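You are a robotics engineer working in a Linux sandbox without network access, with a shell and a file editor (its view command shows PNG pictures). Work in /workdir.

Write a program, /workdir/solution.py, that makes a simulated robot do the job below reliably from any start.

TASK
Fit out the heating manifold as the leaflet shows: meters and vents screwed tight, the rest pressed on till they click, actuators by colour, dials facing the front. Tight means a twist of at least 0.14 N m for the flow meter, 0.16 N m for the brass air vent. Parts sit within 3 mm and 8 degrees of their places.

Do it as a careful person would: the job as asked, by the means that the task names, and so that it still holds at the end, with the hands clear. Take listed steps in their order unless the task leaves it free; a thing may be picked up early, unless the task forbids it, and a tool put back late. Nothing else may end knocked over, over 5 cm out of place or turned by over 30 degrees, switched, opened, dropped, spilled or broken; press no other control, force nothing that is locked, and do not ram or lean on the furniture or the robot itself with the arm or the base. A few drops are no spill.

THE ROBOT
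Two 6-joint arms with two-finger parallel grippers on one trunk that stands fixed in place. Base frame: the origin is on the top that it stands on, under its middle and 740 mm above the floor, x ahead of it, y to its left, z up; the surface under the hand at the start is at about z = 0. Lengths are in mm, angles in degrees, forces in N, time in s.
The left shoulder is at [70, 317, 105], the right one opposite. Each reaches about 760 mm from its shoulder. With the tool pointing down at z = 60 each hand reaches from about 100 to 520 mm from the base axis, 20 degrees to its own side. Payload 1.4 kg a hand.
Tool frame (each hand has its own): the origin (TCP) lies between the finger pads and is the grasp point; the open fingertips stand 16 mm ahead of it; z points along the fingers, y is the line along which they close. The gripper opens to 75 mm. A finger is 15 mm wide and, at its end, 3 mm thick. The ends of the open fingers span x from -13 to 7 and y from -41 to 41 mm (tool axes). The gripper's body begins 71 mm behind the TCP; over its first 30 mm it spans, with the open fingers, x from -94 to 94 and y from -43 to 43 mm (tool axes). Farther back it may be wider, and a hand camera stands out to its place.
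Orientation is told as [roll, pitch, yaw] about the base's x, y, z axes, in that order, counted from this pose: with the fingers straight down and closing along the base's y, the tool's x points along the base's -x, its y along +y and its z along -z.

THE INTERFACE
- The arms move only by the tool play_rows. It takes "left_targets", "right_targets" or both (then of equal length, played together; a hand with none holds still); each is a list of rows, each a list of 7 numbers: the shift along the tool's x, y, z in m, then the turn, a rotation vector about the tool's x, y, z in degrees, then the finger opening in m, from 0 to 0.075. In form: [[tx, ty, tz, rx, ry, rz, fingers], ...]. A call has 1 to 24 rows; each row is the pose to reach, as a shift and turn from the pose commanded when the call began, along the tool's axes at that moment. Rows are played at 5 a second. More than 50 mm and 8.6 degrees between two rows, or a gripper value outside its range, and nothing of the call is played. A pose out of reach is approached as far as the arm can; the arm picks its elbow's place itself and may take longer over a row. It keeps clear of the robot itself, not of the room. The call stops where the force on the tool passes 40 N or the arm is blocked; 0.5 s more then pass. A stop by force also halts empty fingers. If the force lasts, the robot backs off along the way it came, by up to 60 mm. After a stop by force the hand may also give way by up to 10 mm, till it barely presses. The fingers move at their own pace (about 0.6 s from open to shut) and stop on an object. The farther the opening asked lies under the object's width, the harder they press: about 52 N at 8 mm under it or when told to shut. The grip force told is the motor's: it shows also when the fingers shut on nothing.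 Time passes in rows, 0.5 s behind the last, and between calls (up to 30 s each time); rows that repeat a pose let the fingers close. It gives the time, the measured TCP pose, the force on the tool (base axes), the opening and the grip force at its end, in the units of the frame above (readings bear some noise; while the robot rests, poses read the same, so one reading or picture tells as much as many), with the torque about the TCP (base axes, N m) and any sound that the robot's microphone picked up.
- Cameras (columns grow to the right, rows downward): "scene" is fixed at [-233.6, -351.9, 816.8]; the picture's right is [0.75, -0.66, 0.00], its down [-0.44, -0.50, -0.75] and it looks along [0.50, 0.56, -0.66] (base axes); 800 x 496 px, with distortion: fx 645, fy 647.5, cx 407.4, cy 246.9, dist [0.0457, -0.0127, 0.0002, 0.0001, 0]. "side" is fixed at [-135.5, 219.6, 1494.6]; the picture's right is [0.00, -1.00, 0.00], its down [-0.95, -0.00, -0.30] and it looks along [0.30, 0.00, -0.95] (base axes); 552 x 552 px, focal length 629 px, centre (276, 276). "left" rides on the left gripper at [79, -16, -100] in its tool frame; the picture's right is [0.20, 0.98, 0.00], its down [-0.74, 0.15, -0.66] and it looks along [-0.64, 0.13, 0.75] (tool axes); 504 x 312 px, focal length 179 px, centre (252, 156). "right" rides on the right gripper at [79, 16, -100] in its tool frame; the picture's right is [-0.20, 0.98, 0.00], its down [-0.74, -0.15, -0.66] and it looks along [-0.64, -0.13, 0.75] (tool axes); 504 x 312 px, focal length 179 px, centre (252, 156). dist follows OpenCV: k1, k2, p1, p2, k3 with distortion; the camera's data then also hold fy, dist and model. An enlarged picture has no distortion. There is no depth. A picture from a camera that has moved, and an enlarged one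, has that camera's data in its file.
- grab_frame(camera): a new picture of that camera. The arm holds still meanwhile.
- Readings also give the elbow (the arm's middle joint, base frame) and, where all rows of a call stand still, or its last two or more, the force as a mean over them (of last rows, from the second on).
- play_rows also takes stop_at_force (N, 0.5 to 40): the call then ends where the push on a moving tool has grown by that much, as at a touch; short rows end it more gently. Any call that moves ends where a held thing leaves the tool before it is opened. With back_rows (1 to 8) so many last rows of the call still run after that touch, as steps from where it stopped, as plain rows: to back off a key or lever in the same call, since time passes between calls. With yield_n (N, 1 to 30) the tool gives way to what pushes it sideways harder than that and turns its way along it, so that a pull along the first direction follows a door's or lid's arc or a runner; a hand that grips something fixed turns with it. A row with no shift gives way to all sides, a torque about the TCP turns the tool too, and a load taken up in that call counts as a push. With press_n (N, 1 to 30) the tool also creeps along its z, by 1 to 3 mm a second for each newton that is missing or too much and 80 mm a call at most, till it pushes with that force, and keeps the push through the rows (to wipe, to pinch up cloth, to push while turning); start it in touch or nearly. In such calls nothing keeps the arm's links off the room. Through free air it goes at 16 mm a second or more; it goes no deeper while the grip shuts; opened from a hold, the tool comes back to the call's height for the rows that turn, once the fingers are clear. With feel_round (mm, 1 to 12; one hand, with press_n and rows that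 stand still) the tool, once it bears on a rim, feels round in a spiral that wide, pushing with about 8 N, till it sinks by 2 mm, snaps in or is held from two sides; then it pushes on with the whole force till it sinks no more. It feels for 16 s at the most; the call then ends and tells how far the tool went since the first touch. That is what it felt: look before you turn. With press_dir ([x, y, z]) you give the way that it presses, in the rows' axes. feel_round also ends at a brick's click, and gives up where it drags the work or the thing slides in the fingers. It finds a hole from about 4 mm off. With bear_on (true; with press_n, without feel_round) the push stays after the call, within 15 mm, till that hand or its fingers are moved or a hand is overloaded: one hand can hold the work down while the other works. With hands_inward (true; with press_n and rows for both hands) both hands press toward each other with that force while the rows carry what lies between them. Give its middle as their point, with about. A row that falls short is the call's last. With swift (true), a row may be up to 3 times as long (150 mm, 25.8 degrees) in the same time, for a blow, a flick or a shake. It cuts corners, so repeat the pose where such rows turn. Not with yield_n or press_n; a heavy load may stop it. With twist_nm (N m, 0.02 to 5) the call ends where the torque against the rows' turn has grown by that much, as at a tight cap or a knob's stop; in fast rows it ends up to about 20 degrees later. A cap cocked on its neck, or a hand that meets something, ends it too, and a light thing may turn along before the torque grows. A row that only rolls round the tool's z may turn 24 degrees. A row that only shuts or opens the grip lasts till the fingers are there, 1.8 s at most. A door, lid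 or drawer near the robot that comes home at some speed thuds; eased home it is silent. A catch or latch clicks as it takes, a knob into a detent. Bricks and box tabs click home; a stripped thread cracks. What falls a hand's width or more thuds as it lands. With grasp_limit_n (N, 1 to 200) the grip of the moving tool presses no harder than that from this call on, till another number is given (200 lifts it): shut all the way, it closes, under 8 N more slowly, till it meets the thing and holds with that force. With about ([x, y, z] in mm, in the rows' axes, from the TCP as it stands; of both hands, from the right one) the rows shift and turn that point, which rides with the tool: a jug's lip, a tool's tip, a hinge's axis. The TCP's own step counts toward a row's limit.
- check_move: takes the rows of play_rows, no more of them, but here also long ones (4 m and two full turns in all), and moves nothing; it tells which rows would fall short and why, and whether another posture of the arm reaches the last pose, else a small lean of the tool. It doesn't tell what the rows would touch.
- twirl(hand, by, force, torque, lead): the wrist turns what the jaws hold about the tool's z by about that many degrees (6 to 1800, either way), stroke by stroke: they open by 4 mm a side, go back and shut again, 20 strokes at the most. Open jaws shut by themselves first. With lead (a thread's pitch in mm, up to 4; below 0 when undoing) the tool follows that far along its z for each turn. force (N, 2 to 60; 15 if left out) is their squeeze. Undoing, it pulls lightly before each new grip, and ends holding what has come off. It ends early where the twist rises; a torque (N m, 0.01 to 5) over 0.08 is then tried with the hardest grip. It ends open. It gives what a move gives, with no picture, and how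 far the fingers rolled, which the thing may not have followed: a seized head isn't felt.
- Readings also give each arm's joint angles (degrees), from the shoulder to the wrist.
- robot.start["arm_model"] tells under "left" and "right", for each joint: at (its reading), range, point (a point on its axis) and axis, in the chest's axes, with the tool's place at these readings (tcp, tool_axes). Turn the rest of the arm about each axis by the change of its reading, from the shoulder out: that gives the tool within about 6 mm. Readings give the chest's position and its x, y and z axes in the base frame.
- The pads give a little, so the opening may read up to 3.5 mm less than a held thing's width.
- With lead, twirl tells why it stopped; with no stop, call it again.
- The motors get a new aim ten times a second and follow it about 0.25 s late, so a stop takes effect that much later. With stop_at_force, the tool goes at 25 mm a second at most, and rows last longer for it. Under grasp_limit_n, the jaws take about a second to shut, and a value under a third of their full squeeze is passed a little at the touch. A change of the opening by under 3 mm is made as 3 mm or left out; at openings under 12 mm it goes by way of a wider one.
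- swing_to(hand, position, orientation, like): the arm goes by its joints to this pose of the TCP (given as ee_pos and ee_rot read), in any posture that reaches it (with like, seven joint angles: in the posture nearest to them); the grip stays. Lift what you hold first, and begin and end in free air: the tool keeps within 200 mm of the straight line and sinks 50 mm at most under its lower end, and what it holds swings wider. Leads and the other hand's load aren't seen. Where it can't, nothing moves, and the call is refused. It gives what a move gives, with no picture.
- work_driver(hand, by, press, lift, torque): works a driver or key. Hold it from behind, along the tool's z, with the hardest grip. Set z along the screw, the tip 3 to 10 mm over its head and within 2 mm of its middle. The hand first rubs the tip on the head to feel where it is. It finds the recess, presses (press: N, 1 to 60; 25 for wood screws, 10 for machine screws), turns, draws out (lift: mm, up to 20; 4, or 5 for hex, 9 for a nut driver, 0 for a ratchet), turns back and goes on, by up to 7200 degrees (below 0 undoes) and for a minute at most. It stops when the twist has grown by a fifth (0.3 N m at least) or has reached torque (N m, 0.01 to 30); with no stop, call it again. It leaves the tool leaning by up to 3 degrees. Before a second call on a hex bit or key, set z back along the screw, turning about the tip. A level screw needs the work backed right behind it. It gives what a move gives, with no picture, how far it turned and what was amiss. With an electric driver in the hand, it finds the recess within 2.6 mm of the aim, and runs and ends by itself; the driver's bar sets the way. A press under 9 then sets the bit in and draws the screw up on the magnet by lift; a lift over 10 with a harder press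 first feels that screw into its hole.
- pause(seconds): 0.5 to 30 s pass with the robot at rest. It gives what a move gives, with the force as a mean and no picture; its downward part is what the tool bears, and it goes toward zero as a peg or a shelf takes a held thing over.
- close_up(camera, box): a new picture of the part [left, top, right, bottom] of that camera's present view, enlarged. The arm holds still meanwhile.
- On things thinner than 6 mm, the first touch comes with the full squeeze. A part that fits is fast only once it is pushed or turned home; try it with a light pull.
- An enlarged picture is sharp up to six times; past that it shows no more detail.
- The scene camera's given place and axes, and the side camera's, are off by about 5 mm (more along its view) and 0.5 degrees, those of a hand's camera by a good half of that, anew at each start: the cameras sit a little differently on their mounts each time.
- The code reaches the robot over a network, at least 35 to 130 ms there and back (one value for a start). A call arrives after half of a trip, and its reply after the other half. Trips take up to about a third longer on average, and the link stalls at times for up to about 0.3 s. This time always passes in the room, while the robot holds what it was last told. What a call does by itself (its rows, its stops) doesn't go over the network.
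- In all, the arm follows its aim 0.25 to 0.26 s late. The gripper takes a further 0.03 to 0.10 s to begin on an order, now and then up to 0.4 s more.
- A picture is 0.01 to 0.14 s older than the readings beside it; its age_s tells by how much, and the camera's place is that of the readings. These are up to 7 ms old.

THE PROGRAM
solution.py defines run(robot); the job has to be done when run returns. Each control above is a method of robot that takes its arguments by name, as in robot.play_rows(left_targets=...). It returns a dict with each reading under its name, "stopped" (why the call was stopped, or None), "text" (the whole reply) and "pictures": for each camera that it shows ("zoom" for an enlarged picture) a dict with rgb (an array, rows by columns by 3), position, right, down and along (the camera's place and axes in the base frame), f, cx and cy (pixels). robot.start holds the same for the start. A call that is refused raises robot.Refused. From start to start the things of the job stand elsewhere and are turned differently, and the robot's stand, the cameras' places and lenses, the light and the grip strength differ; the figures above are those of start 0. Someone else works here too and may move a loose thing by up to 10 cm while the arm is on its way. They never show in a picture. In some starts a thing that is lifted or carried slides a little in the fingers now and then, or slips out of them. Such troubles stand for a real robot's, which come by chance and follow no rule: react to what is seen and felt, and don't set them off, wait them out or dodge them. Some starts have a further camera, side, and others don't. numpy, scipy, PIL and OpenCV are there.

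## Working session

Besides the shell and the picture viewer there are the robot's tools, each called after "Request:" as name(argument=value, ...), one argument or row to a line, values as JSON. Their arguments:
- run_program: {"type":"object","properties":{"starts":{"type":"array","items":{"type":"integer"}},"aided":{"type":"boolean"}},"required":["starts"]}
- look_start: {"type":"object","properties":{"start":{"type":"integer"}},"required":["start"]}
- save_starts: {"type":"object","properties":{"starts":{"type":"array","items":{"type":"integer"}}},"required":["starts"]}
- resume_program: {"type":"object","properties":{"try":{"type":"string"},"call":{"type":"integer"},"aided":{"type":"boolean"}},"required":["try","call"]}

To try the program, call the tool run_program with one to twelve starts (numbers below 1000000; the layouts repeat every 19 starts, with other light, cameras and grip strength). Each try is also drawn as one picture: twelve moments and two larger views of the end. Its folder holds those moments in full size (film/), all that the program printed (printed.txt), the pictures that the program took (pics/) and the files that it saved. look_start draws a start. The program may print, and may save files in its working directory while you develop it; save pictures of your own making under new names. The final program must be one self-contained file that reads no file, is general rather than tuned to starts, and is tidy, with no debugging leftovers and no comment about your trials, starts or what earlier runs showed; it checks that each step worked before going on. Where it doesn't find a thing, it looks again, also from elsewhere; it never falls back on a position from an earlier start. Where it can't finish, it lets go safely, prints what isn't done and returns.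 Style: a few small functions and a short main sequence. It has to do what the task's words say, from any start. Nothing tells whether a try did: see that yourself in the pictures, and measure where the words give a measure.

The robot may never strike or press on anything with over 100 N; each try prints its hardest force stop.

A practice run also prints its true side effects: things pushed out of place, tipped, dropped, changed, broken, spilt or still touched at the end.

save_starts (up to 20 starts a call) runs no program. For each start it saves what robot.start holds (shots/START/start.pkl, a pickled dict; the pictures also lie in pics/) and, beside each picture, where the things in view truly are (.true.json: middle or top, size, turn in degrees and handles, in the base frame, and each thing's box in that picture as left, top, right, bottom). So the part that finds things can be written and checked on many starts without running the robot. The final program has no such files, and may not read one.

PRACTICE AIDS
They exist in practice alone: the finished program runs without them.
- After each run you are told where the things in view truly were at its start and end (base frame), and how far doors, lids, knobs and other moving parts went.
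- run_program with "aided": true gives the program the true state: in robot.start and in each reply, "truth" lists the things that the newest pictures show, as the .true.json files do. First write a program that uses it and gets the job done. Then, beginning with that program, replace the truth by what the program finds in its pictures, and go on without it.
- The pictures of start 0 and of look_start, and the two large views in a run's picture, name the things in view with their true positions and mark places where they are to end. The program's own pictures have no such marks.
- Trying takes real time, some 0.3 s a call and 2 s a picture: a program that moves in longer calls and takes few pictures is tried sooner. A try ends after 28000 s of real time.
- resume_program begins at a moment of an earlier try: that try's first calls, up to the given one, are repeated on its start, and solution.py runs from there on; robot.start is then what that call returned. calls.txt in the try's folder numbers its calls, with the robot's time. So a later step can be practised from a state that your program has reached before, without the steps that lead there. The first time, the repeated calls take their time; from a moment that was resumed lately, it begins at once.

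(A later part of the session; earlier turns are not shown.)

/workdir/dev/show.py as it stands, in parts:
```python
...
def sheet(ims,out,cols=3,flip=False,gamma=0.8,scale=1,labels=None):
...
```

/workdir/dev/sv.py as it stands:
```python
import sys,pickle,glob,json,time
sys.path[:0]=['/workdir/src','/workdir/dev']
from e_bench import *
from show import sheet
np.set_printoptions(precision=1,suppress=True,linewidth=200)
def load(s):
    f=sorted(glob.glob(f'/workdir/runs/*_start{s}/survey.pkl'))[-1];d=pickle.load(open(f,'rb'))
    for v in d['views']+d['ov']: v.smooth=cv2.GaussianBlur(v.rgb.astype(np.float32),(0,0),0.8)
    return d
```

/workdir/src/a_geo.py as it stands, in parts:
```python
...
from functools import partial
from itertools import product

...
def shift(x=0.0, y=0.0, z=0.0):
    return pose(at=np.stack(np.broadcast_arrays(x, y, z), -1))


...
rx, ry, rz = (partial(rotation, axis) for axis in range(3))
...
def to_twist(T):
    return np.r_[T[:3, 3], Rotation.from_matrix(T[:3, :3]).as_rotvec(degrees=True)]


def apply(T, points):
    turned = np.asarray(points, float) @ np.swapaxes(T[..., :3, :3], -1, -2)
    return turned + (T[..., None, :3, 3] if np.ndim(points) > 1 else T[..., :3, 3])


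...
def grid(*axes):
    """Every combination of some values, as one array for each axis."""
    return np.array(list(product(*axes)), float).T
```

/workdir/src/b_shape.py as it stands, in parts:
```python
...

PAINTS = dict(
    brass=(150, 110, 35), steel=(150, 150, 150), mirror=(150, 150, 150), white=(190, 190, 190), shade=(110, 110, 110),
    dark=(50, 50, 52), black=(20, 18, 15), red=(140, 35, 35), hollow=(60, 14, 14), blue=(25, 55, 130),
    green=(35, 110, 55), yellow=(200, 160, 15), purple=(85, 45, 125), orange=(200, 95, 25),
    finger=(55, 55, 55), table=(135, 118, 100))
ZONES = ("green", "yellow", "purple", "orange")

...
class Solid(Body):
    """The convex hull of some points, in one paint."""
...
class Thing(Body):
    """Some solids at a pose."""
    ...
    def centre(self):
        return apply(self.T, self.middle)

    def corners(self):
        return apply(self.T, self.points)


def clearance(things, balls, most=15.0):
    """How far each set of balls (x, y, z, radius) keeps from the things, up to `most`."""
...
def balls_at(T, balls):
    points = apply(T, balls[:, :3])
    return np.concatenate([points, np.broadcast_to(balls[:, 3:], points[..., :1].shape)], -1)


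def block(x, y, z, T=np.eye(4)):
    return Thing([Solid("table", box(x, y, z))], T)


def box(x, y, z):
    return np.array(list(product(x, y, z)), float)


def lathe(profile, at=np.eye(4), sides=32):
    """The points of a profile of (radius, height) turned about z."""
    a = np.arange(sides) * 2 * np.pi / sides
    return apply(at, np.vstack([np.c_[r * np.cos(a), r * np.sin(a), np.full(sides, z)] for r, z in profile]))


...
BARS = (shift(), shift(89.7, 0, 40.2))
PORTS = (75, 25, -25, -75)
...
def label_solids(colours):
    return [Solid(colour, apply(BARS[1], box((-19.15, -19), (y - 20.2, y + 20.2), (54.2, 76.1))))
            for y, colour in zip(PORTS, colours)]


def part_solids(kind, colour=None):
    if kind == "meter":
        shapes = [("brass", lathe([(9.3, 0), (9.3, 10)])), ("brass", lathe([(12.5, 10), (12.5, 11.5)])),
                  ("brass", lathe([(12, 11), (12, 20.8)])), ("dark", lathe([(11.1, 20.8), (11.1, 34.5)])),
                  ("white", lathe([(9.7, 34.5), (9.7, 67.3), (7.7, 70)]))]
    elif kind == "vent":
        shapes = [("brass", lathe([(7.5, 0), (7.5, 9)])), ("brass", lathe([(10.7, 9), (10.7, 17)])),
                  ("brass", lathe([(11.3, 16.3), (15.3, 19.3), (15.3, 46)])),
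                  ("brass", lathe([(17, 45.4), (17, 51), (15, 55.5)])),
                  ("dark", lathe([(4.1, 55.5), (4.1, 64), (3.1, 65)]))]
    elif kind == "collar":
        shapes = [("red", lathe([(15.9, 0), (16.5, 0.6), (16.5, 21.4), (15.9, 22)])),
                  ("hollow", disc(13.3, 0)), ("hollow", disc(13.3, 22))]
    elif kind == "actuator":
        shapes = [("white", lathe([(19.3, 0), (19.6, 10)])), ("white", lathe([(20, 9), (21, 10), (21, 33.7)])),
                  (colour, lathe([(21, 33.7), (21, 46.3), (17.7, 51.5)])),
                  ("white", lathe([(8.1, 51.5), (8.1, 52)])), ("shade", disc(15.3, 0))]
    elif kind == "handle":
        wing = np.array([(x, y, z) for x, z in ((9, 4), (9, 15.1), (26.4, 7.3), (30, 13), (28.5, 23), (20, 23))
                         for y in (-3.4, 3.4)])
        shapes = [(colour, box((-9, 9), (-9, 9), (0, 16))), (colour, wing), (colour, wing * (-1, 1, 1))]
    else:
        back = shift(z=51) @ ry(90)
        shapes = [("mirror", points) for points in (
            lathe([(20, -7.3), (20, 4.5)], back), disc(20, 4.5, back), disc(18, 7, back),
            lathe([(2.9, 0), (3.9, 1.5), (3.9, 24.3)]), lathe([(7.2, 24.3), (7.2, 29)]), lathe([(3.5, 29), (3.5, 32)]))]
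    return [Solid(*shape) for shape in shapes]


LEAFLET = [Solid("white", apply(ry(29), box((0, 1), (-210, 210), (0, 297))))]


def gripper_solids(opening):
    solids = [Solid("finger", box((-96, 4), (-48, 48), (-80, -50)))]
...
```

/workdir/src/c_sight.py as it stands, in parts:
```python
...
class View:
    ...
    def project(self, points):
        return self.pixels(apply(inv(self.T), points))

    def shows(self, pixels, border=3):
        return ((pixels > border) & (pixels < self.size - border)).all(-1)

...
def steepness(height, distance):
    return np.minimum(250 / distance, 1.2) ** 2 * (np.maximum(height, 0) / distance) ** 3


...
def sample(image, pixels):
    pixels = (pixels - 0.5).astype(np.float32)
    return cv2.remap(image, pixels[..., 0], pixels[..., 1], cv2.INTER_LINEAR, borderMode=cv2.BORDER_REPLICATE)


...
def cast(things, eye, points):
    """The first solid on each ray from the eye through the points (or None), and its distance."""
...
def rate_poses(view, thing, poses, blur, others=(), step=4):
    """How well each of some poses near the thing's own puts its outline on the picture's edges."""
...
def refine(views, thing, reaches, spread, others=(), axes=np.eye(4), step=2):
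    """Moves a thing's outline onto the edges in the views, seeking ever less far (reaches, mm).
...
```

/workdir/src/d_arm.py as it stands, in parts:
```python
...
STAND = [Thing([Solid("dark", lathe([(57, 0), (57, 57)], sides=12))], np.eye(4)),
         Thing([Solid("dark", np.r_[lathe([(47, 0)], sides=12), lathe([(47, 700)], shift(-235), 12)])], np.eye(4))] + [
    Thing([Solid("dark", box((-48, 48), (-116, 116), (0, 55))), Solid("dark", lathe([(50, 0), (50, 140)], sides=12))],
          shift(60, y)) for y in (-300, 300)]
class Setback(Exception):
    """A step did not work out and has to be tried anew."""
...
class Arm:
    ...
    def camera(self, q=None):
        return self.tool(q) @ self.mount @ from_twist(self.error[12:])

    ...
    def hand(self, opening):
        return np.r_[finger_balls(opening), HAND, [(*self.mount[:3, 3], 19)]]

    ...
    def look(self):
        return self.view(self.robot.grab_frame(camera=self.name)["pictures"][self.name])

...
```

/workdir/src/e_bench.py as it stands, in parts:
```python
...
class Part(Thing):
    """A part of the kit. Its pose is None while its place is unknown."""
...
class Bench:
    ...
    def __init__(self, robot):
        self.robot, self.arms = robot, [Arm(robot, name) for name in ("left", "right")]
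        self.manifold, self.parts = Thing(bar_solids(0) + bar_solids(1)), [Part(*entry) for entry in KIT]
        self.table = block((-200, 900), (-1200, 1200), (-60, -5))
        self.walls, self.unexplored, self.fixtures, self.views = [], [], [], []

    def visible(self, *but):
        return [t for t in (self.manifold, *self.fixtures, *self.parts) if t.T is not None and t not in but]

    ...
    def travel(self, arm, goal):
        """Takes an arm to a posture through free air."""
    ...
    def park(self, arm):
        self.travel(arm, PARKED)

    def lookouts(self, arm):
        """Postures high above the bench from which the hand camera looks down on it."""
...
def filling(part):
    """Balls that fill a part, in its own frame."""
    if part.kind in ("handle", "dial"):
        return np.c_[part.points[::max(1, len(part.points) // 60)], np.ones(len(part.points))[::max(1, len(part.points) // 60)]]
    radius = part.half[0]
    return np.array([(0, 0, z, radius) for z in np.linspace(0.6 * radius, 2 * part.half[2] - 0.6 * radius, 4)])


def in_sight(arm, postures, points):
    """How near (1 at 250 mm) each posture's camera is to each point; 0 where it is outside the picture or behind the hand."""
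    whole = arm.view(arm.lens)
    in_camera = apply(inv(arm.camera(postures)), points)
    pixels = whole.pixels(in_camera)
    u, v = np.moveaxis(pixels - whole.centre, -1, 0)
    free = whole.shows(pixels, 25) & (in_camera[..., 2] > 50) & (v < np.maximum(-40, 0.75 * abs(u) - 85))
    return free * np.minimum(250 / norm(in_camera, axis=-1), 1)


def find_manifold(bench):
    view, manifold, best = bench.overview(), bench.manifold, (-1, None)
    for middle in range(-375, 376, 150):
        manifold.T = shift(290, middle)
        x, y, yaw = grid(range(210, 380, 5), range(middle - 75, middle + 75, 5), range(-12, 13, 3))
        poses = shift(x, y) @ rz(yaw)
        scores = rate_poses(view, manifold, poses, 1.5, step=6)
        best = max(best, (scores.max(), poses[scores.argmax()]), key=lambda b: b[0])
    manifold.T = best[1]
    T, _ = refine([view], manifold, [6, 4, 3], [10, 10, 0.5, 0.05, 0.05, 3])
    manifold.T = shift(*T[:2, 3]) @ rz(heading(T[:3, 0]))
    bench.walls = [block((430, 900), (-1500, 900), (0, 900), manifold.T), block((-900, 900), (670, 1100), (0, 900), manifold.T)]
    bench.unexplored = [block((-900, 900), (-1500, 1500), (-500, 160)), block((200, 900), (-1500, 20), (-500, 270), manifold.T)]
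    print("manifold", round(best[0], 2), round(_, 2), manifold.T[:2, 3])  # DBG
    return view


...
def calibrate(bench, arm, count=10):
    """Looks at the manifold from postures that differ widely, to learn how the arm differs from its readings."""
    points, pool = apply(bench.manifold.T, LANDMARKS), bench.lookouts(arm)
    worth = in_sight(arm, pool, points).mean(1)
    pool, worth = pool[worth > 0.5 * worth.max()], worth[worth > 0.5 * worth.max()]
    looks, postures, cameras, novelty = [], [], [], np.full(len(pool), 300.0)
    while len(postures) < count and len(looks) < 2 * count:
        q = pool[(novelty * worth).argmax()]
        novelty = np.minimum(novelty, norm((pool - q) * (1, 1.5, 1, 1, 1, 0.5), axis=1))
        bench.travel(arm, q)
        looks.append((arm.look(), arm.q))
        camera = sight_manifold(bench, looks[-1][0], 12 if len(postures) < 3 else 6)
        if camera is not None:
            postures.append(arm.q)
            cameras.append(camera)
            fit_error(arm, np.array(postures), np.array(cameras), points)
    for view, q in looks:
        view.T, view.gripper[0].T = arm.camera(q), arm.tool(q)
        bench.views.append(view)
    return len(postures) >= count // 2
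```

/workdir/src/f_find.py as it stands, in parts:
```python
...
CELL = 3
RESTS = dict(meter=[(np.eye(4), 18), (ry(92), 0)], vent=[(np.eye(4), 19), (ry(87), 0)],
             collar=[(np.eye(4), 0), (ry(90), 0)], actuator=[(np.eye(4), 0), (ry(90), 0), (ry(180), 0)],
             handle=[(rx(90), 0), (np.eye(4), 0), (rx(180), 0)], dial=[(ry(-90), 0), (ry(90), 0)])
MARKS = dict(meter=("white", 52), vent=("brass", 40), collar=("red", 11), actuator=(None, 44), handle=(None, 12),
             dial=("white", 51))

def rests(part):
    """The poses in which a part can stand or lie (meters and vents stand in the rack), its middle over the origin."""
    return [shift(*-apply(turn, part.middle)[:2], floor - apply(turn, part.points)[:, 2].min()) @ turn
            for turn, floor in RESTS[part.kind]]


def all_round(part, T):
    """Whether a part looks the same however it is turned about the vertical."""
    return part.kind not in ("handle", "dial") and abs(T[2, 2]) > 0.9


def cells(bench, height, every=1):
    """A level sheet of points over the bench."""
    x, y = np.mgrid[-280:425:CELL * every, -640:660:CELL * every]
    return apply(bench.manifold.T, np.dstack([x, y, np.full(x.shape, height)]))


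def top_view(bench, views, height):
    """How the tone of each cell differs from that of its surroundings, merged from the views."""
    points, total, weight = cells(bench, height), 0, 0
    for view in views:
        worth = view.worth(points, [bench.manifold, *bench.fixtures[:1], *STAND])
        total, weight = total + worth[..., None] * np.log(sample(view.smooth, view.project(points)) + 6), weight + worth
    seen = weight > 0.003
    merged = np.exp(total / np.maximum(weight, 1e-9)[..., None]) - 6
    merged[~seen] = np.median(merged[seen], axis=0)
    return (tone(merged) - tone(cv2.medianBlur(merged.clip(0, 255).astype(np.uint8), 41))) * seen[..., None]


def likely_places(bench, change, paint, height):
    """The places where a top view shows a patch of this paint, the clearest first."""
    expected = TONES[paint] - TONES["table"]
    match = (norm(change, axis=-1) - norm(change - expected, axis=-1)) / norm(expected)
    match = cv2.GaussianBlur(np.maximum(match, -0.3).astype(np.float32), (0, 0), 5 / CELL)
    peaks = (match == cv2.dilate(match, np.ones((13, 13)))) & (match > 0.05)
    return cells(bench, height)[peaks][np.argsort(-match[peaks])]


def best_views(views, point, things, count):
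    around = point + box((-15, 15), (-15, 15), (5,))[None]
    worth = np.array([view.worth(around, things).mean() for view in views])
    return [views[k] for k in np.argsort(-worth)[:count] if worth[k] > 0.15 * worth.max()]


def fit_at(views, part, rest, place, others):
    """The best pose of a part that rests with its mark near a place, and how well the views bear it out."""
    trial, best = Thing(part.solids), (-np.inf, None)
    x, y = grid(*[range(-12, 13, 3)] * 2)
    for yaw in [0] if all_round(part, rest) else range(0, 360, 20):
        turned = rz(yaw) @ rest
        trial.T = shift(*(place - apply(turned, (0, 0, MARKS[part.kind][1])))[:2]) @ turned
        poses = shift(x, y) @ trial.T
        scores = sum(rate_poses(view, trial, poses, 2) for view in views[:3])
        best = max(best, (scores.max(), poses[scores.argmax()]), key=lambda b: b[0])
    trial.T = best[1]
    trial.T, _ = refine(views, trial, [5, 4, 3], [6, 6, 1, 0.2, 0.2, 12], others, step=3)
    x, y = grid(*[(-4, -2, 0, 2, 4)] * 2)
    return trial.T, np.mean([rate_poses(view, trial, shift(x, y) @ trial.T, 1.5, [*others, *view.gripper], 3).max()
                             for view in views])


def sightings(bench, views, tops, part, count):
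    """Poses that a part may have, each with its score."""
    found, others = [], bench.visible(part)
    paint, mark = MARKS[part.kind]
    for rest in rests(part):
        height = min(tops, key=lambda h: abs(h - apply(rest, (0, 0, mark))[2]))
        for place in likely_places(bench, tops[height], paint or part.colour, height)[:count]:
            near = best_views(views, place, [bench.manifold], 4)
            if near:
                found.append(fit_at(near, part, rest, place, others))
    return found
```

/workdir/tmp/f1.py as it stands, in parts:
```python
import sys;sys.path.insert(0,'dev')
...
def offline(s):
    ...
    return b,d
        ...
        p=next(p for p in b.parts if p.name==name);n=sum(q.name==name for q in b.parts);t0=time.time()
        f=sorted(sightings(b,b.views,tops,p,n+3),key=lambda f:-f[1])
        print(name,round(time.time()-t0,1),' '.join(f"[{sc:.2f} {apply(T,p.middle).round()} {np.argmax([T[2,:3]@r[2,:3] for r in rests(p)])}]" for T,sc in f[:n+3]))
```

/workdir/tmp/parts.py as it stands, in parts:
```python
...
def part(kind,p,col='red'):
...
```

```bash
cd /workdir && cat > tmp/f2.py <<'E'
import sys;sys.path[:0]=['dev','tmp']
from f1 import *
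from collections import defaultdict
def true_parts(s,off):
    th={}
    for f in glob.glob(f'shots/{s%19}/pics/*.true.json'):
        for t in json.load(open(f))['things']: th[(t['name'],tuple(t['centre']))]=t
    return list(th.values())
OFF={0:(-5,12),9:(-5,0),5:(-7,0)}
img=np.zeros((900,1500,3),np.uint8)+255
for s,off in OFF.items():
    b,d=offline(s);D=defaultdict(list)
    L=[]
    for t in d['truth']:
        n=t['name'];kind=next(k for k in RESTS if k in n);col=n.split()[0] if kind in('actuator','handle') else None
        p=Part(kind,col);c=np.array(t['centre'])+(*off,0)
        if t['tilt']>45 and kind=='actuator': continue
        r=rests(p)[0];p.T=shift(*c[:2])@rz(t['yaw'])@r;L.append(p)
    for x,y,w in {0:[(160,32,72),(401,-224,178)],9:[(470,-479,0)],5:[(147,122,0),(450,251,0)]}[s]:
        p=Part('dial',None);p.solids=p.solids[1:3];p.T=shift(x,y)@rests(p)[0]
        if s==0: p.T=shift(x,y)@shift(*-apply(rests(p)[0],(0,0,51))[:2])@rests(p)[0]
        else: continue
        L.append(p)
    for p in L:
        for v in best_views(b.views,p.centre(),[b.manifold],4):
            u=v.project(p.corners());lo,hi=u.min(0)-8,u.max(0)+8
            px=np.array(grid(np.arange(lo[0],hi[0],1.5),np.arange(lo[1],hi[1],1.5))).T;px=px[v.shows(px)]
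            pts=apply(v.T,np.c_[(px-v.centre)/v.f,np.ones(len(px))]*100)
            f,_=cast([p,b.manifold,*v.gripper],v.T[:3,3],pts);c=sample(v.smooth,px[None])[0]
            tab=np.median(c[f==None],0)
            for paint in {x.paint for x in p.solids}:
                k=np.array([x in p.solids and x.paint==paint for x in f])
                if k.sum()>8: D[p.kind,paint].append(np.r_[np.median(c[k],0),tab])
    print(s)
    for k,v in sorted(D.items()):
        v=np.array(v);r=np.log(v[:,:3]+6)-np.log(v[:,3:]+6);m=np.median(r,0)
        print('  ',k,len(v),np.median(v,0).round(),'as',(np.exp(m)*(np.array([135,115,88])+6)-6).round(),'sd bright',r.mean(1).std().round(2),'chroma',(r-r.mean(1,keepdims=True)).std(0).max().round(2))
E
python tmp/f2.py
```

```text
0
   ('actuator', 'green') 2 [36. 66. 39. 76. 62. 46.] as [ 66. 122.  75.] sd bright 0.01 chroma 0.0
   ('actuator', 'orange') 2 [115.  56.  26.  80.  62.  45.] as [192. 103.  53.] sd bright 0.01 chroma 0.01
   ('actuator', 'purple') 3 [57. 37. 69. 76. 60. 45.] as [ 99.  69. 136.] sd bright 0.04 chroma 0.01
   ('actuator', 'white') 7 [98. 89. 83. 77. 62. 45.] as [176. 167. 157.] sd bright 0.2 chroma 0.06
   ('collar', 'hollow') 13 [40. 11.  8. 96. 77. 57.] as [57. 16. 14.] sd bright 0.35 chroma 0.14
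   ('collar', 'red') 13 [71. 25. 21. 96. 77. 57.] as [103.  37.  31.] sd bright 0.2 chroma 0.11
   ('dial', 'mirror') 8 [139. 142. 147. 138. 120.  96.] as [140. 141. 141.] sd bright 0.09 chroma 0.01
   ('handle', 'blue') 4 [27. 34. 52. 77. 62. 46.] as [50. 64. 95.] sd bright 0.05 chroma 0.07
   ('handle', 'red') 3 [116.  46.  44. 123. 100.  78.] as [126.  54.  50.] sd bright 0.04 chroma 0.03
   ('meter', 'brass') 15 [69. 51. 30. 99. 76. 52.] as [95. 79. 57.] sd bright 0.15 chroma 0.08
   ('meter', 'dark') 16 [ 54.  45.  42. 100.  76.  52.] as [78. 72. 72.] sd bright 0.19 chroma 0.07
   ('meter', 'white') 16 [122. 109. 110. 100.  76.  52.] as [168. 155. 175.] sd bright 0.13 chroma 0.05
   ('vent', 'brass') 8 [94. 75. 39. 97. 76. 52.] as [136. 121.  72.] sd bright 0.09 chroma 0.02
   ('vent', 'dark') 8 [91. 75. 38. 97. 76. 52.] as [132. 120.  72.] sd bright 0.05 chroma 0.07
9
   ('actuator', 'orange') 4 [111.  55.  26.  79.  61.  44.] as [186. 104.  58.] sd bright 0.03 chroma 0.02
   ('actuator', 'purple') 4 [61. 38. 75. 75. 59. 43.] as [111.  79. 148.] sd bright 0.01 chroma 0.02
   ('actuator', 'white') 8 [87. 76. 73. 78. 61. 44.] as [149. 143. 141.] sd bright 0.09 chroma 0.04
   ('collar', 'hollow') 16 [29.  8.  5. 89. 69. 50.] as [43. 18. 13.] sd bright 0.09 chroma 0.16
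   ('collar', 'red') 16 [63. 25. 18. 89. 69. 50.] as [100.  45.  36.] sd bright 0.13 chroma 0.08
   ('handle', 'blue') 4 [29. 36. 52. 81. 63. 46.] as [ 51.  67. 102.] sd bright 0.05 chroma 0.03
   ('handle', 'red') 4 [87. 31. 26. 87. 67. 48.] as [134.  55.  50.] sd bright 0.05 chroma 0.02
   ('meter', 'brass') 15 [48. 32. 14. 64. 45. 28.] as [94. 77. 52.] sd bright 0.2 chroma 0.12
   ('meter', 'dark') 14 [40. 32. 24. 66. 46. 28.] as [85. 81. 79.] sd bright 0.27 chroma 0.09
   ('meter', 'white') 16 [103.  87.  84.  66.  47.  28.] as [206. 199. 234.] sd bright 0.13 chroma 0.05
   ('vent', 'brass') 8 [77. 56. 22. 70. 50. 30.] as [146. 128.  70.] sd bright 0.19 chroma 0.04
   ('vent', 'dark') 8 [49. 39. 21. 70. 50. 30.] as [95. 90. 74.] sd bright 0.14 chroma 0.1
5
   ('actuator', 'green') 4 [37. 74. 43. 85. 70. 50.] as [ 60. 119.  76.] sd bright 0.04 chroma 0.0
   ('actuator', 'orange') 4 [128.  65.  30.  92.  75.  54.] as [185. 100.  51.] sd bright 0.04 chroma 0.05
   ('actuator', 'white') 10 [91. 83. 75. 88. 73. 53.] as [137. 131. 123.] sd bright 0.06 chroma 0.02
   ('actuator', 'yellow') 2 [131. 106.  34.  96.  81.  59.] as [182. 149.  52.] sd bright 0.02 chroma 0.03
   ('collar', 'hollow') 15 [36. 10.  6. 97. 77. 56.] as [57. 17. 14.] sd bright 0.24 chroma 0.15
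   ('collar', 'red') 15 [73. 27. 20. 97. 77. 56.] as [103.  47.  33.] sd bright 0.17 chroma 0.12
   ('handle', 'blue') 3 [32. 43. 66. 90. 75. 56.] as [ 49.  66. 103.] sd bright 0.06 chroma 0.01
   ('handle', 'red') 1 [ 93.  38.  32. 106.  86.  63.] as [119.  51.  46.] sd bright 0.0 chroma 0.0
   ('meter', 'brass') 16 [49. 36. 25. 76. 57. 37.] as [89. 73. 59.] sd bright 0.14 chroma 0.12
   ('meter', 'dark') 16 [49. 40. 32. 76. 57. 37.] as [87. 83. 83.] sd bright 0.19 chroma 0.1
   ('meter', 'white') 16 [129. 105.  99.  76.  57.  37.] as [228. 206. 222.] sd bright 0.13 chroma 0.03
   ('vent', 'brass') 8 [91. 74. 33. 74. 55. 33.] as [166. 153.  88.] sd bright 0.05 chroma 0.02
   ('vent', 'dark') 8 [56. 47. 31. 74. 55. 33.] as [101.  97.  78.] sd bright 0.06 chroma 0.07
```

```bash
cd /workdir && python - <<'E'
p='src/b_shape.py';s=open(p).read()
a=s.index('PAINTS = ');b=s.index('ZONES')
s=s[:a]+'''PAINTS = dict(
    brass=(148, 122, 52), steel=(135, 135, 135), mirror=(145, 145, 145), white=(165, 158, 152), glass=(185, 170, 180),
    shade=(85, 80, 75), dark=(60, 57, 55), black=(20, 18, 15), red=(115, 44, 38), hollow=(52, 17, 14), blue=(48, 64, 104),
    green=(62, 120, 75), yellow=(184, 150, 50), purple=(105, 74, 142), orange=(188, 102, 53), finger=(55, 55, 55),
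    table=(135, 115, 88))
'''+s[b:]
s=s.replace('''("white", lathe([(9.7, 34.5)''','''("glass", lathe([(9.7, 34.5)''')
open(p,'w').write(s)
p='src/f_find.py';s=open(p).read()
s=s.replace('meter=("white", 52)','meter=("glass", 60)').replace('dial=("white", 51)','dial=("mirror", 51)')
a=s.index('def fit_at');b=s.index('def sightings')
s=s[:a]+'''def colour_evidence(view, thing, others):
    """How much better a thing explains the colours in a view than the bare bench does, and the most that it could."""
    middle, across = thing.centre(), view.T[:3, :2].T
    points = middle + grid(*[np.linspace(-1.4, 1.4, 32) * thing.radius] * 2).T @ across
    points = points[view.shows(view.project(points))]
    first, _ = cast([thing, *others, *view.gripper], view.T[:3, 3], points)
    own = np.array([solid in thing.solids for solid in first], bool)
    if not own.any() or all(first):
        return 0.0, 1e-6
    tones = sample(view.tones(1), view.project(points)[None])[0]
    change = tones[own] - np.median(tones[~first.astype(bool)], axis=0)
    expected = np.array([TONES[solid.paint] for solid in first[own]]) - TONES["table"]
    area = (thing.radius * 2.8 / 31) ** 2
    return (norm(change, axis=1) - norm(change - expected, axis=1)).sum() * area, norm(expected, axis=1).sum() * area


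def fit_at(views, part, rest, place, others):
    """The best pose of a part that rests with its mark near a place, and how well the views bear it out."""
    trial, tries = Thing(part.solids), []
    x, y = grid(*[range(-12, 13, 3)] * 2)
    for yaw in [0] if all_round(part, rest) else range(0, 360, 20):
        turned = rz(yaw) @ rest
        trial.T = shift(*(place - apply(turned, (0, 0, MARKS[part.kind][1])))[:2]) @ turned
        poses = shift(x, y) @ trial.T
        scores = sum(rate_poses(view, trial, poses, 2) for view in views[:3])
        tries.append((scores.max(), poses[scores.argmax()]))
    found = []
    for _, trial.T in sorted(tries, key=lambda t: -t[0])[:3]:
        trial.T, _ = refine(views, trial, [5, 4, 3], [6, 6, 1, 0.2, 0.2, 12], others, step=3)
        found.append((trial.T, *judge(views, trial, others)))
    return max(found, key=lambda f: f[1] * f[3])


def judge(views, thing, others):
    """How well views bear a thing out: edges, likeness of the colours and the weight of that evidence."""
    x, y = grid(*[(-4, -2, 0, 2, 4)] * 2)
    poses, edges, colours = shift(x, y) @ thing.T, [], []
    for view in views:
        scores = rate_poses(view, thing, poses, 1.5, [*others, *view.gripper], 3)
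        edges.append(scores.max())
        colours.append(colour_evidence(view, Thing(thing.solids, poses[scores.argmax()]), others))
    gained, most = np.mean(colours, axis=0)
    return np.mean(edges), gained / most, gained


'''+s[b:]
open(p,'w').write(s)
p='tmp/f1.py';s=open(p).read()
s=s.replace("key=lambda f:-f[1])","key=lambda f:-f[1]*f[3])").replace('''f"[{sc:.2f} {apply''','''f"[{sc:.2f} {lk:.2f} {ev:.0f} {apply''').replace("for T,sc in","for T,sc,lk,ev in").replace(".round()} {np",".round()[:2].astype(int)} {np")
open(p,'w').write(s)
E
python tmp/f1.py 0 9 5
```

```text
1.1893103122711182
meter 2.2 [0.54 0.49 241 [271   6] 0] [0.52 0.43 196 [285 -59] 0] [0.40 0.32 198 [366 742] 1] [0.36 0.52 178 [334  18] 0] [0.34 0.34 104 [ 300 -125] 0] [0.21 0.07 35 [357 681] 0] [0.16 0.03 14 [481  95] 0]
collar 1.8 [0.91 0.56 477 [269 754] 0] [0.84 0.53 481 [517 427] 0] [0.91 0.49 430 [264 591] 0] [0.65 0.44 371 [ 61 493] 0] [0.70 0.46 344 [512 427] 1] [0.77 0.32 302 [267 749] 1] [0.65 0.38 311 [265 591] 1]
vent 1.2 [0.56 0.21 115 [356 600] 0] [0.59 0.14 92 [350 -46] 0] [0.55 0.11 72 [ 363 -110] 0] [0.24 0.11 64 [360 608] 1] [0.28 0.02 12 [362 614] 1]
green actuator 0.7 [0.75 0.55 570 [348 515] 0] [0.22 0.07 63 [344 514] 1] [0.18 -0.02 -12 [346 515] 2] [0.17 -0.38 -388 [620 565] 2]
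yellow actuator 1.4 [0.68 0.65 658 [374 732] 1] [0.57 0.24 243 [358 605] 0] [0.06 -0.64 -416 [378 615] 2] [0.17 -0.20 -141 [335 592] 1]
purple actuator 0.8 [0.71 0.63 744 [432 552] 0] [0.43 0.34 399 [441 556] 1] [0.24 0.13 103 [431 552] 2] [0.21 -0.31 -328 [621 565] 2]
orange actuator 1.3 [0.59 0.64 562 [358 605] 0] [0.20 -0.08 -92 [361 633] 1] [0.06 -0.61 -392 [377 615] 2] [0.23 -0.17 -109 [379 587] 1]
red handle 2.3 [0.87 0.55 382 [136 514] 0] [0.81 0.71 367 [267 755] 0] [0.73 0.51 335 [136 512] 1] [0.70 0.63 315 [266 748] 2]
blue handle 0.6 [0.83 0.57 503 [616 555] 0] [0.78 0.50 457 [612 554] 1] [0.69 0.32 316 [613 553] 2]
dial 2.5 [0.64 0.71 449 [ 420 -227] 1] [0.63 0.67 435 [ 420 -227] 0] [0.62 0.59 324 [379 749] 1] [0.63 0.49 263 [377 747] 0] [0.46 0.59 349 [514  86] 1]
1.225351095199585
meter 2.4 [0.50 0.56 235 [ 316 -466] 0] [0.35 0.31 209 [378 168] 1] [0.30 0.54 188 [ 253 -465] 0] [0.32 0.56 169 [ 253 -532] 0] [0.31 0.10 70 [296  -9] 1] [0.15 0.37 125 [281  31] 0] [0.23 0.09 49 [ 530 -378] 1]
collar 2.0 [0.96 0.62 623 [568 150] 0] [0.95 0.47 564 [  95 -152] 0] [0.82 0.44 526 [ 154 -154] 0] [0.84 0.38 445 [87 35] 0] [0.74 0.62 484 [561 151] 1] [0.72 0.40 405 [  97 -153] 1] [0.59 0.46 388 [ 155 -154] 1]
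vent 1.6 [0.65 0.14 92 [ 317 -601] 0] [0.56 0.12 95 [418  -3] 0] [0.34 0.07 69 [443 -11] 1] [0.43 0.03 15 [ 318 -532] 0] [0.32 0.00 1 [ 326 -620] 1]
green actuator 0.9 [0.70 0.74 737 [293  12] 1] [0.20 0.23 159 [296   8] 2] [0.39 0.06 67 [294  11] 0] [0.19 -0.37 -411 [520  -8] 2]
yellow actuator 1.4 [0.71 0.69 719 [369 173] 1] [0.72 0.23 341 [433  -9] 0] [0.15 -0.19 -229 [ 319 -630] 1] [0.10 -0.52 -429 [ 335 -616] 2]
purple actuator 0.9 [0.83 0.70 929 [457  62] 0] [0.37 0.25 327 [467  62] 1] [0.31 0.21 193 [456  62] 2] [0.20 -0.32 -361 [521 -10] 2]
orange actuator 1.7 [0.75 0.55 723 [433  -8] 0] [0.08 -0.68 -302 [213 240] 2] [0.14 -0.18 -201 [ 319 -631] 1] [0.29 -0.09 -118 [448 -34] 1]
red handle 2.1 [0.81 0.63 422 [224 226] 0] [0.72 0.63 396 [570 152] 0] [0.66 0.61 362 [564 149] 2] [0.65 0.60 360 [573 151] 1]
blue handle 1.0 [0.96 0.71 845 [512 -13] 0] [0.95 0.70 816 [510 -12] 1] [0.82 0.54 627 [512 -12] 2] [0.42 -0.01 -7 [473  63] 1]
dial 2.6 [0.76 0.66 367 [ 470 -479] 1] [0.74 0.60 339 [ 469 -479] 0] [0.68 0.66 372 [ 243 -676] 1] [0.63 0.65 360 [ 243 -675] 0] [0.56 0.59 365 [294  -6] 1]
1.2914769649505615
meter 2.6 [0.48 0.60 258 [306 -62] 0] [0.38 0.52 213 [248 -89] 0] [0.23 0.57 150 [ 305 -209] 0] [0.21 0.39 114 [ 277 -149] 0] [0.28 0.12 78 [598 465] 1] [0.25 0.08 55 [513  98] 1] [0.15 0.02 8 [534 440] 0]
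collar 2.0 [0.92 0.44 538 [213 260] 0] [0.83 0.62 587 [471 692] 0] [0.81 0.48 430 [140 466] 0] [0.81 0.48 430 [140 466] 0] [0.88 0.43 358 [429 485] 0] [0.66 0.46 436 [465 687] 1] [0.70 0.39 338 [213 262] 1]
vent 1.5 [0.33 0.12 88 [389 658] 1] [0.44 0.02 18 [292 676] 1] [0.23 -0.04 -25 [349 622] 0] [0.51 -0.02 -14 [ 364 -182] 0] [0.11 -0.41 -207 [256 617] 0]
green actuator 0.9 [0.80 0.65 911 [320 525] 0] [0.35 0.18 263 [348 540] 1] [0.21 -0.06 -60 [338 537] 2] [0.15 -0.36 -253 [497 560] 2]
yellow actuator 1.0 [0.49 0.40 451 [283 644] 0] [0.48 0.20 237 [371 644] 0] [0.22 -0.28 -367 [394 679] 1] [0.16 -0.47 -510 [402 676] 2]
purple actuator 0.8 [0.66 0.64 629 [586 448] 1] [0.21 0.13 116 [594 453] 2] [0.25 -0.10 -127 [597 449] 0] [0.31 -0.16 -206 [491 557] 1]
orange actuator 1.8 [0.57 0.45 519 [371 644] 0] [0.48 0.26 257 [283 643] 0] [0.26 -0.07 -88 [400 676] 1] [0.16 -0.48 -263 [434 484] 2]
red handle 2.0 [0.85 0.60 422 [123 640] 0] [0.67 0.65 401 [472 691] 0] [0.70 0.60 362 [123 638] 1] [0.56 0.62 344 [465 685] 2]
blue handle 0.4 [0.93 0.71 716 [492 553] 0] [0.93 0.69 687 [490 553] 1] [0.79 0.54 536 [491 554] 2]
dial 2.6 [0.79 0.73 434 [147 122] 0] [0.76 0.72 434 [147 122] 1] [0.75 0.61 364 [450 250] 1] [0.75 0.61 361 [450 251] 0] [0.62 0.66 325 [610 455] 1]
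```

```bash
cd /workdir && python - <<'E'
p='src/b_shape.py';s=open(p).read()
s=s.replace('''LEAFLET = [Solid("white", apply(ry(29), box((0, 1), (-210, 210), (0, 297))))]
''','''LEAFLET = [Solid("white", apply(ry(29), box((0, 1), (-210, 210), (0, 297))))]
RACK = [Solid("wood", box((-94, 94), (-100, 100), (0, 28)))]
RACK_HOLES = dict(meter=[(-64, 66), (-64, 0), (-64, -66), (0, 66)], vent=[(0, 0), (0, -66)])
''').replace("    table=(135, 115, 88))","    table=(135, 115, 88), wood=(112, 84, 55))")
open(p,'w').write(s)

p='src/e_bench.py';s=open(p).read()
s=s.replace('''        self.walls, self.unexplored, self.fixtures, self.views = [], [], [], []
''','''        self.leaflet, self.rack = Thing(LEAFLET), Thing(RACK)
        self.walls, self.unexplored, self.views, self.false_places = [], [], [], []
''').replace("(self.manifold, *self.fixtures, *self.parts)","(self.manifold, self.leaflet, self.rack, *self.parts)")
s=s.replace('''    bench.walls = [block((430, 900), (-1500, 900), (0, 900), manifold.T), block((-900, 900), (670, 1100), (0, 900), manifold.T)]
''','''    bench.walls = [block(*sides, manifold.T) for sides in (
        ((430, 900), (-1500, 900), (0, 900)), ((-900, 900), (670, 1100), (0, 900)), ((0, 900), (-1500, -550), (-90, 55)))]
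''')
a=s.index('def in_sight');b=s.index('def find_manifold')
s=s[:a]+'''def in_sight(arm, postures, points):
    """How far the camera is from each point in each posture; endless where the point is out of the picture or behind the hand."""
    whole = arm.view(arm.lens)
    in_camera = apply(inv(arm.camera(postures)), points)
    pixels = whole.pixels(in_camera)
    u, v = np.moveaxis(pixels - whole.centre, -1, 0)
    free = whole.shows(pixels, 25) & (in_camera[..., 2] > 50) & (v < np.maximum(-40, 0.75 * abs(u) - 85))
    return np.where(free, norm(in_camera, axis=-1), np.inf)


def unlike(postures, q):
    return norm((postures - q) * (1, 1.5, 1, 1, 1, 0.5), axis=1)


'''+s[b:]
s=s.replace("worth = in_sight(arm, pool, points).mean(1)","worth = np.minimum(250 / in_sight(arm, pool, points), 1).mean(1)")
s=s.replace("novelty = np.minimum(novelty, norm((pool - q) * (1, 1.5, 1, 1, 1, 0.5), axis=1))","novelty = np.minimum(novelty, unlike(pool, q))")
open(p,'w').write(s)

p='src/f_find.py';s=open(p).read()
s=s.replace("[bench.manifold, *bench.fixtures[:1], *STAND]","screens(bench)")
s=s.replace('''def top_view(''','''def screens(bench):
    return [thing for thing in (bench.manifold, bench.leaflet, *STAND) if thing.T is not None]


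def top_view(''')
a=s.index('def likely_places');b=s.index('def best_views')
s=s[:a]+'''def patches(change, paint):
    """How clearly each cell of a top view lies in a patch of this paint."""
    expected = TONES[paint] - TONES["table"]
    match = (norm(change, axis=-1) - norm(change - expected, axis=-1)) / norm(expected)
    return cv2.GaussianBlur(np.maximum(match, -0.3).astype(np.float32), (0, 0), 5 / CELL)


def peaks(points, match):
    top = (match == cv2.dilate(match, np.ones((13, 13)))) & (match > 0.05)
    return points[top][np.argsort(-match[top])]


'''+s[b:]
s=s[:s.index('def sightings')]+'''def sightings(bench, views, tops, part, count):
    """Poses that a part may have, each with the weight of the evidence for it."""
    found, others = [], bench.visible()
    paint, mark = MARKS[part.kind]
    for rest in rests(part):
        height = min(tops, key=lambda h: abs(h - apply(rest, (0, 0, mark))[2]))
        places = peaks(cells(bench, height), patches(tops[height], paint or part.colour))
        places = places[clearance(others, np.insert(places, 3, 0, axis=1)[:, None]) > 4]
        for place in places[:count]:
            near = best_views(views, place, screens(bench), 4)
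            if near:
                T, edges, likeness, weight = fit_at(near, part, rest, place, others)
                print(f"    {part.name} {apply(T, part.middle).round()} {edges:.2f} {likeness:.2f} {weight:.0f}")  # DBG
                if edges > 0.33 and likeness > (0.1 if part.kind == "vent" else 0.3):
                    found.append((edges * weight, part.name, T))
    return found


def locate(bench, views, wanted):
    """Gives a place to each of the wanted parts that the views show."""
    tops = {height: top_view(bench, views, height) for height in (14, 45, 68)}
    for _ in range(2):
        missing = [part for part in wanted if part.T is None]
        found = [entry for part in {part.name: part for part in missing}.values()
                 for entry in sightings(bench, views, tops, part, 3 + sum(p.name == part.name for p in missing))]
        for _, name, T in sorted(found, key=lambda entry: -entry[0]):
            part = next((part for part in missing if part.name == name and part.T is None), None)
            if part and all(norm(apply(T, part.middle) - place) > 20 for place in bench.false_places):
                if clearance(bench.visible(bench.rack), balls_at(T, filling(part))[None])[0] > -9:
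                    part.T = T
                    print("  found", name, part.centre().round(), _)  # DBG


def find_leaflet(bench):
    leaflet, middle = bench.leaflet, bench.manifold.T @ shift(210, -330)
    leaflet.T = middle
    views = best_views(bench.views, middle[:3, 3], [bench.manifold], 5)
    x, y, yaw = grid(range(-60, 61, 5), range(-150, 151, 5), range(-14, 15, 2))
    poses = middle @ shift(x, y) @ rz(yaw)
    scores = sum(rate_poses(view, leaflet, poses, 3, [bench.manifold, *view.gripper], 8) for view in views)
    leaflet.T = poses[scores.argmax()]
    print("leaflet", scores.max() / len(views), to_twist(inv(bench.manifold.T) @ leaflet.T))  # DBG


def find_rack(bench):
    """Finds the rack by the meters and vents that stand in it."""
    points, top = cells(bench, 60), top_view(bench, bench.views, 60)
    match = dict(meter=patches(top, "glass"), vent=patches(top, "brass"))
    anchors = peaks(points, match["meter"])[:12]
    k, x, y, yaw = grid(range(len(anchors)), (-4, 0, 4), (-4, 0, 4), range(-60, 61, 2))
    poses = shift(*anchors[k.astype(int), :2].T) @ shift(x, y) @ rz(yaw) @ shift(64)
    scores = 0
    for kind, holes in RACK_HOLES.items():
        at = apply(inv(bench.manifold.T) @ poses, np.insert(holes, 2, 0, axis=1))
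        corner = apply(inv(bench.manifold.T), points[0, 0])
        scores = scores + sample(match[kind], (at - corner)[..., 1::-1] / CELL + 0.5).clip(-0.1, 0.4).sum(1)
    bench.rack.T = poses[scores.argmax()]
    print("rack", scores.max(), to_twist(inv(bench.manifold.T) @ bench.rack.T))  # DBG
    for kind, holes in RACK_HOLES.items():
        for part, hole in zip((part for part in bench.parts if part.kind == kind), holes):
            part.T = bench.rack.T @ shift(*hole) @ rests(part)[0]


def tour(bench, points, views, most):
    """Adds pictures to the views till a sheet of points has been seen well."""
    seen = sum((view.worth(points, screens(bench)) for view in views), np.zeros(points.shape[:2]))
    for arm in sorted(bench.arms, key=lambda arm: norm(points.mean((0, 1)) - arm.foot[:3, 3])):
        pool, flat = bench.lookouts(arm), points.reshape(-1, 3)
        gains = steepness(arm.camera(pool)[:, 2, 3:] - flat[:, 2], in_sight(arm, pool, flat))
        gains *= (norm(flat - arm.foot[:3, 3], axis=1) < 700) & (flat[:, 0] > 0)
        novelty = np.ones(len(pool))
        for _ in range(most):
            need = np.exp(-seen.ravel() / 0.25)
            worth = (need * (1 - np.exp(-gains / 0.25))).mean(1) * novelty
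            if worth.max() < 0.012:
                break
            bench.travel(arm, pool[worth.argmax()])
            views.append(arm.look())
            novelty = np.minimum(novelty, unlike(pool, arm.aim) / 60)
            seen += views[-1].worth(points, screens(bench))
        bench.park(arm)


def read_labels(bench):
    """The colours of the rear bar's labels, from left to right."""
    spots = apply(bench.manifold.T @ BARS[1], np.array([box((-19.2,), (y - 17, y, y + 17), (57, 73)) for y in PORTS])[:, :, None])
    changes = np.zeros((4, 3))
    for view in bench.views:
        flat = spots.reshape(-1, 3)
        _, depth = cast([bench.manifold, *view.gripper], view.T[:3, 3], flat)
        clear = (depth > norm(flat - view.T[:3, 3], axis=1) - 1) & view.shows(view.project(flat))
        if clear.all() and view.T[0, 3] < flat[0, 0] - 60:
            tones = np.median(sample(view.tones(1), view.project(flat).reshape(4, -1, 2)), axis=1)
            changes += tones - tones.mean(0)
    return max(permutations(ZONES), key=lambda order: (changes * [TONES[colour] for colour in order]).sum())


def survey(bench):
    """Learns where everything is."""
    for _ in range(3):
        find_manifold(bench)
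        bench.views = []
        for arm in bench.arms:
            bench.park(arm)
        if all(calibrate(bench, arm) for arm in bench.arms):
            break
    else:
        raise Setback("the manifold was not found")
    tour(bench, cells(bench, 10, 12), bench.views, 8)
    find_leaflet(bench)
    find_rack(bench)
    locate(bench, bench.views, bench.parts)
    bench.zones = read_labels(bench)
    bench.manifold = Thing(bench.manifold.solids + label_solids(bench.zones), bench.manifold.T)
    bench.unexplored = []
'''
s=s.replace("dial=[(ry(-90), 0), (ry(90), 0)]","dial=[(ry(-90), 0)]")
open(p,'w').write(s)
p='src/a_geo.py';s=open(p).read()
s=s.replace("import product","import permutations, product");open(p,'w').write(s)
p='src/e_bench.py';s=open(p).read()
s=s.replace("    for view, q in looks:\n","    bench.park(arm)\n    for view, q in looks:\n");open(p,'w').write(s)
E
cat > tmp/f3.py <<'E'
import sys;sys.path[:0]=['dev','tmp']
from f1 import *
import f_find
def topimg(b,h=14):
    P=cells(b,h);tot=0;W=1e-9
    for v in b.views:
        w=v.worth(P,[b.manifold]);tot=tot+w[...,None]*np.log(sample(v.smooth,v.project(P))+6);W=W+w
    im=np.clip(np.exp(tot/W[...,None])*1.3,0,255).astype(np.uint8);im=cv2.resize(im,None,fx=2,fy=2)
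    for t in b.visible(b.manifold):
        for s in t.solids:
            u=(apply(inv(b.manifold.T)@t.T,s.points)-(-280,-640,0))[:,1::-1]/CELL*2+1
            cv2.polylines(im,[cv2.convexHull(u.astype(np.int32))],True,(0,255,255) if s.paint in('white','wood','mirror') else (255,255,255))
    return im[::-1,::-1]
if __name__=='__main__':
  ims=[];f_find.print=lambda *a:print(*a) if not a[0].startswith('  ') else 0
  for s in map(int,sys.argv[1:]):
    b,d=offline(s);t0=time.time()
    find_leaflet(b);find_rack(b);locate(b,b.views,b.parts);print(s,read_labels(b),[p.name for p in b.parts if p.T is None],round(time.time()-t0))
    ims.append(topimg(b))
  sheet(ims,'tmp/a.png',2,labels=sys.argv[1:])
E
python tmp/f3.py 0 9 5
```

```text
leaflet 0.26542836 [ 225. -345.    0.    0.    0.    2.]
rack 1.9046615 [  61.4 -296.6    0.     0.     0.     7.5]
0 ('green', 'yellow', 'purple', 'orange') [] 15
leaflet 0.35621482 [ 235. -325.    0.    0.    0.    0.]
rack 2.151178 [  31.9 -262.7    0.     0.     0.     3.8]
9 ('green', 'yellow', 'purple', 'orange') [] 16
leaflet 0.23884621 [ 215. -350.    0.    0.    0.    2.]
rack 1.8099965 [  49.7 -350.2    0.     0.     0.    25.7]
5 ('green', 'yellow', 'purple', 'orange') [] 16
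```

View /workdir/tmp/a.png

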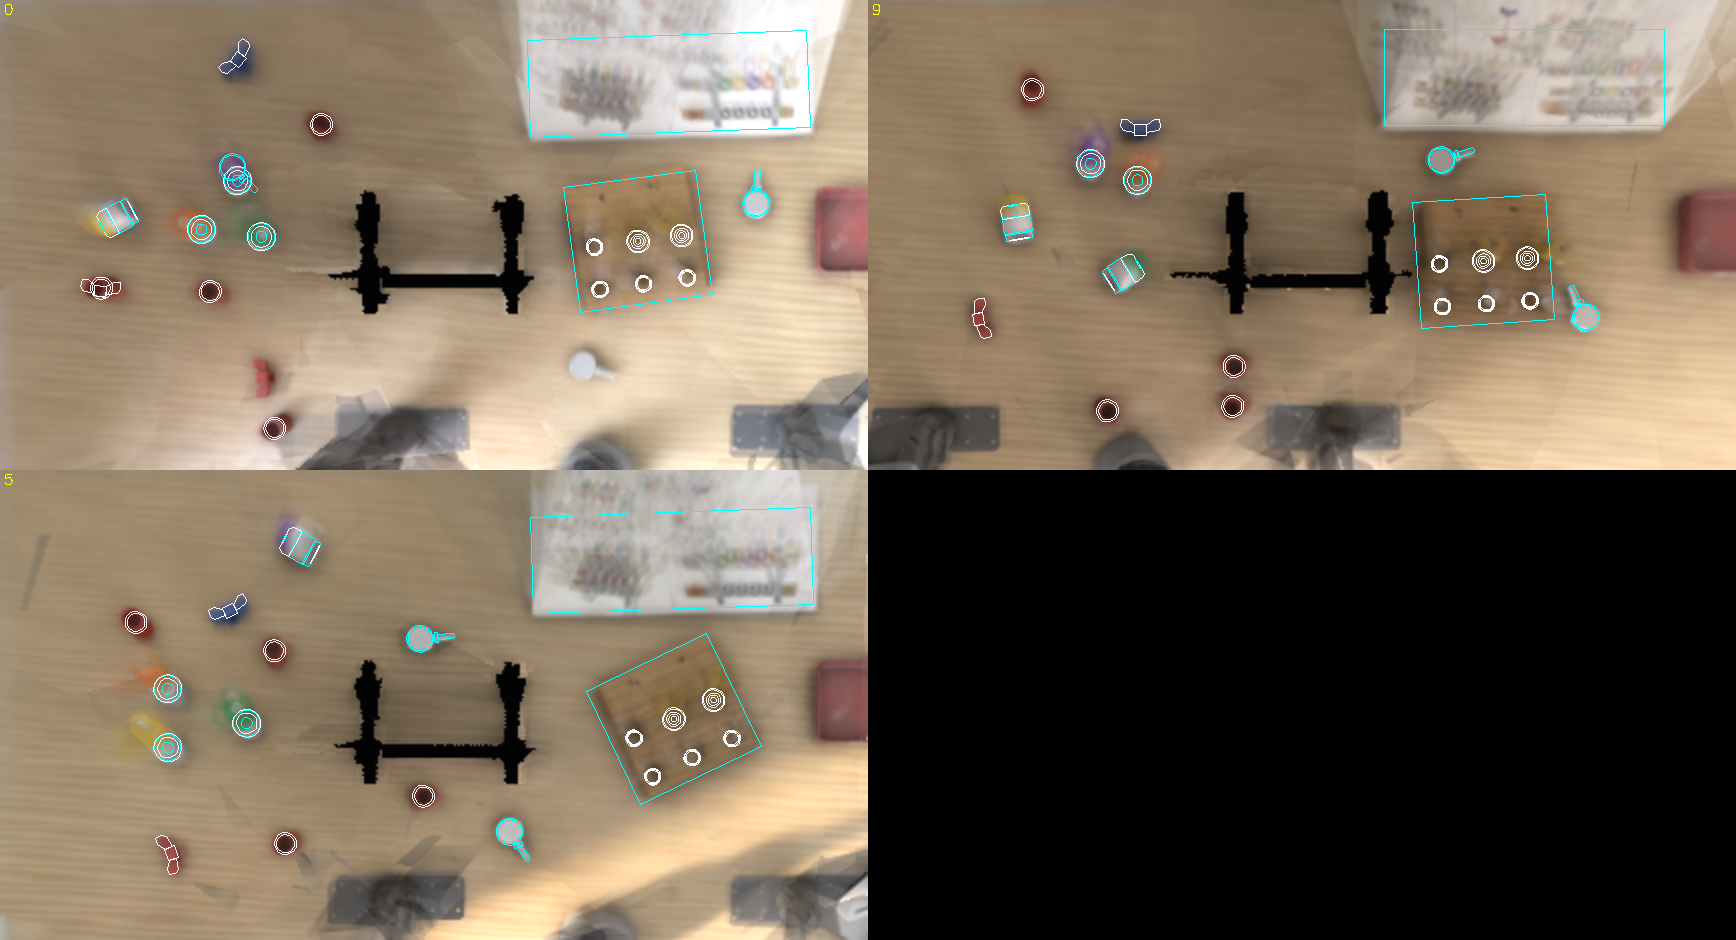

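```bash
cd /workdir && python - <<'E'
p='src/f_find.py';s=open(p).read()
a=s.index('            if part and all(norm');b=s.index('def find_leaflet')
s=s[:a]+'''            taken = bench.false_places + [other.centre() for other in bench.parts if other.T is not None]
            if part and all(norm(apply(T, part.middle)[:2] - place[:2]) > 28 for place in taken):
                part.T = T
                print("  found", name, part.centre().round(), _)  # DBG


'''+s[b:]
a=s.index('    bench.rack.T = poses[scores.argmax()]');b=s.index('def tour')
s=s[:a]+'''    stock = {part: shift(*hole) @ rests(part)[0] for kind, holes in RACK_HOLES.items()
             for part, hole in zip((part for part in bench.parts if part.kind == kind), holes)}
    full = Thing(RACK + [Solid(s.paint, apply(T, s.points)) for part, T in stock.items() for s in part.solids],
                 poses[scores.argmax()])
    views = best_views(bench.views, full.centre(), screens(bench), 5)
    bench.rack.T, _ = refine(views, full, [8, 6, 5, 4, 3], [6, 6, 0.5, 0.1, 0.1, 5], [bench.manifold], step=3)
    print("rack", scores.max(), _, to_twist(inv(bench.manifold.T) @ bench.rack.T))  # DBG
    for part, T in stock.items():
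        part.T = bench.rack.T @ T


'''+s[b:]
open(p,'w').write(s)
E
sed -i "s/if not a\[0\].startswith('  ') else 0/if not a[0].startswith('  ') or (len(sys.argv)==2 and ('dial' in a[0] or 'found' in a[0])) else 0/" tmp/f3.py; python tmp/f3.py 0; python tmp/f3.py 9 5
```

```text
leaflet 0.26542836 [ 225. -345.    0.    0.    0.    2.]
rack 1.9046615 0.547183351273771 [  64.9 -292.7    0.1    0.    -0.    11.4]
    dial [ 420. -227.    7.] 0.63 0.67 435
    dial [377. 747.   7.] 0.63 0.49 263
    dial [ 635. -297.    7.] 0.26 0.50 207
    dial [441. 549.   8.] 0.61 0.36 207
    dial [154.  17.   6.] 0.63 0.30 198
  found collar [ 61. 493.  11.] 682.7800462351457
  found purple actuator [432. 552.  26.] 529.2774300798427
  found collar [269. 755.  11.] 481.72602151833985
  found yellow actuator [374. 732.  21.] 444.62190657908127
  found green actuator [348. 515.  26.] 426.0625145652944
  found blue handle [616. 555.   9.] 417.74255208991656
  found collar [517. 427.  11.] 403.94796865498455
  found collar [265. 592.  11.] 335.39993233402487
  found orange actuator [358. 605.  26.] 333.279407193964
  found dial [ 420. -227.    7.] 274.9678242867817
  found red handle [137. 515.   9.] 222.75095536674453
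  found dial [154.  17.   6.] 125.26056736757542
0 ('green', 'yellow', 'purple', 'orange') [] 15
leaflet 0.35621482 [ 235. -325.    0.    0.    0.    0.]
rack 2.151178 0.5074565037282519 [  34.8 -267.     0.3    0.     0.    -0. ]
9 ('green', 'yellow', 'purple', 'orange') [] 18
leaflet 0.23884621 [ 215. -350.    0.    0.    0.    2.]
rack 1.8099965 0.47667039940276223 [  54.6 -356.8    0.1    0.     0.    25. ]
5 ('green', 'yellow', 'purple', 'orange') [] 16
```

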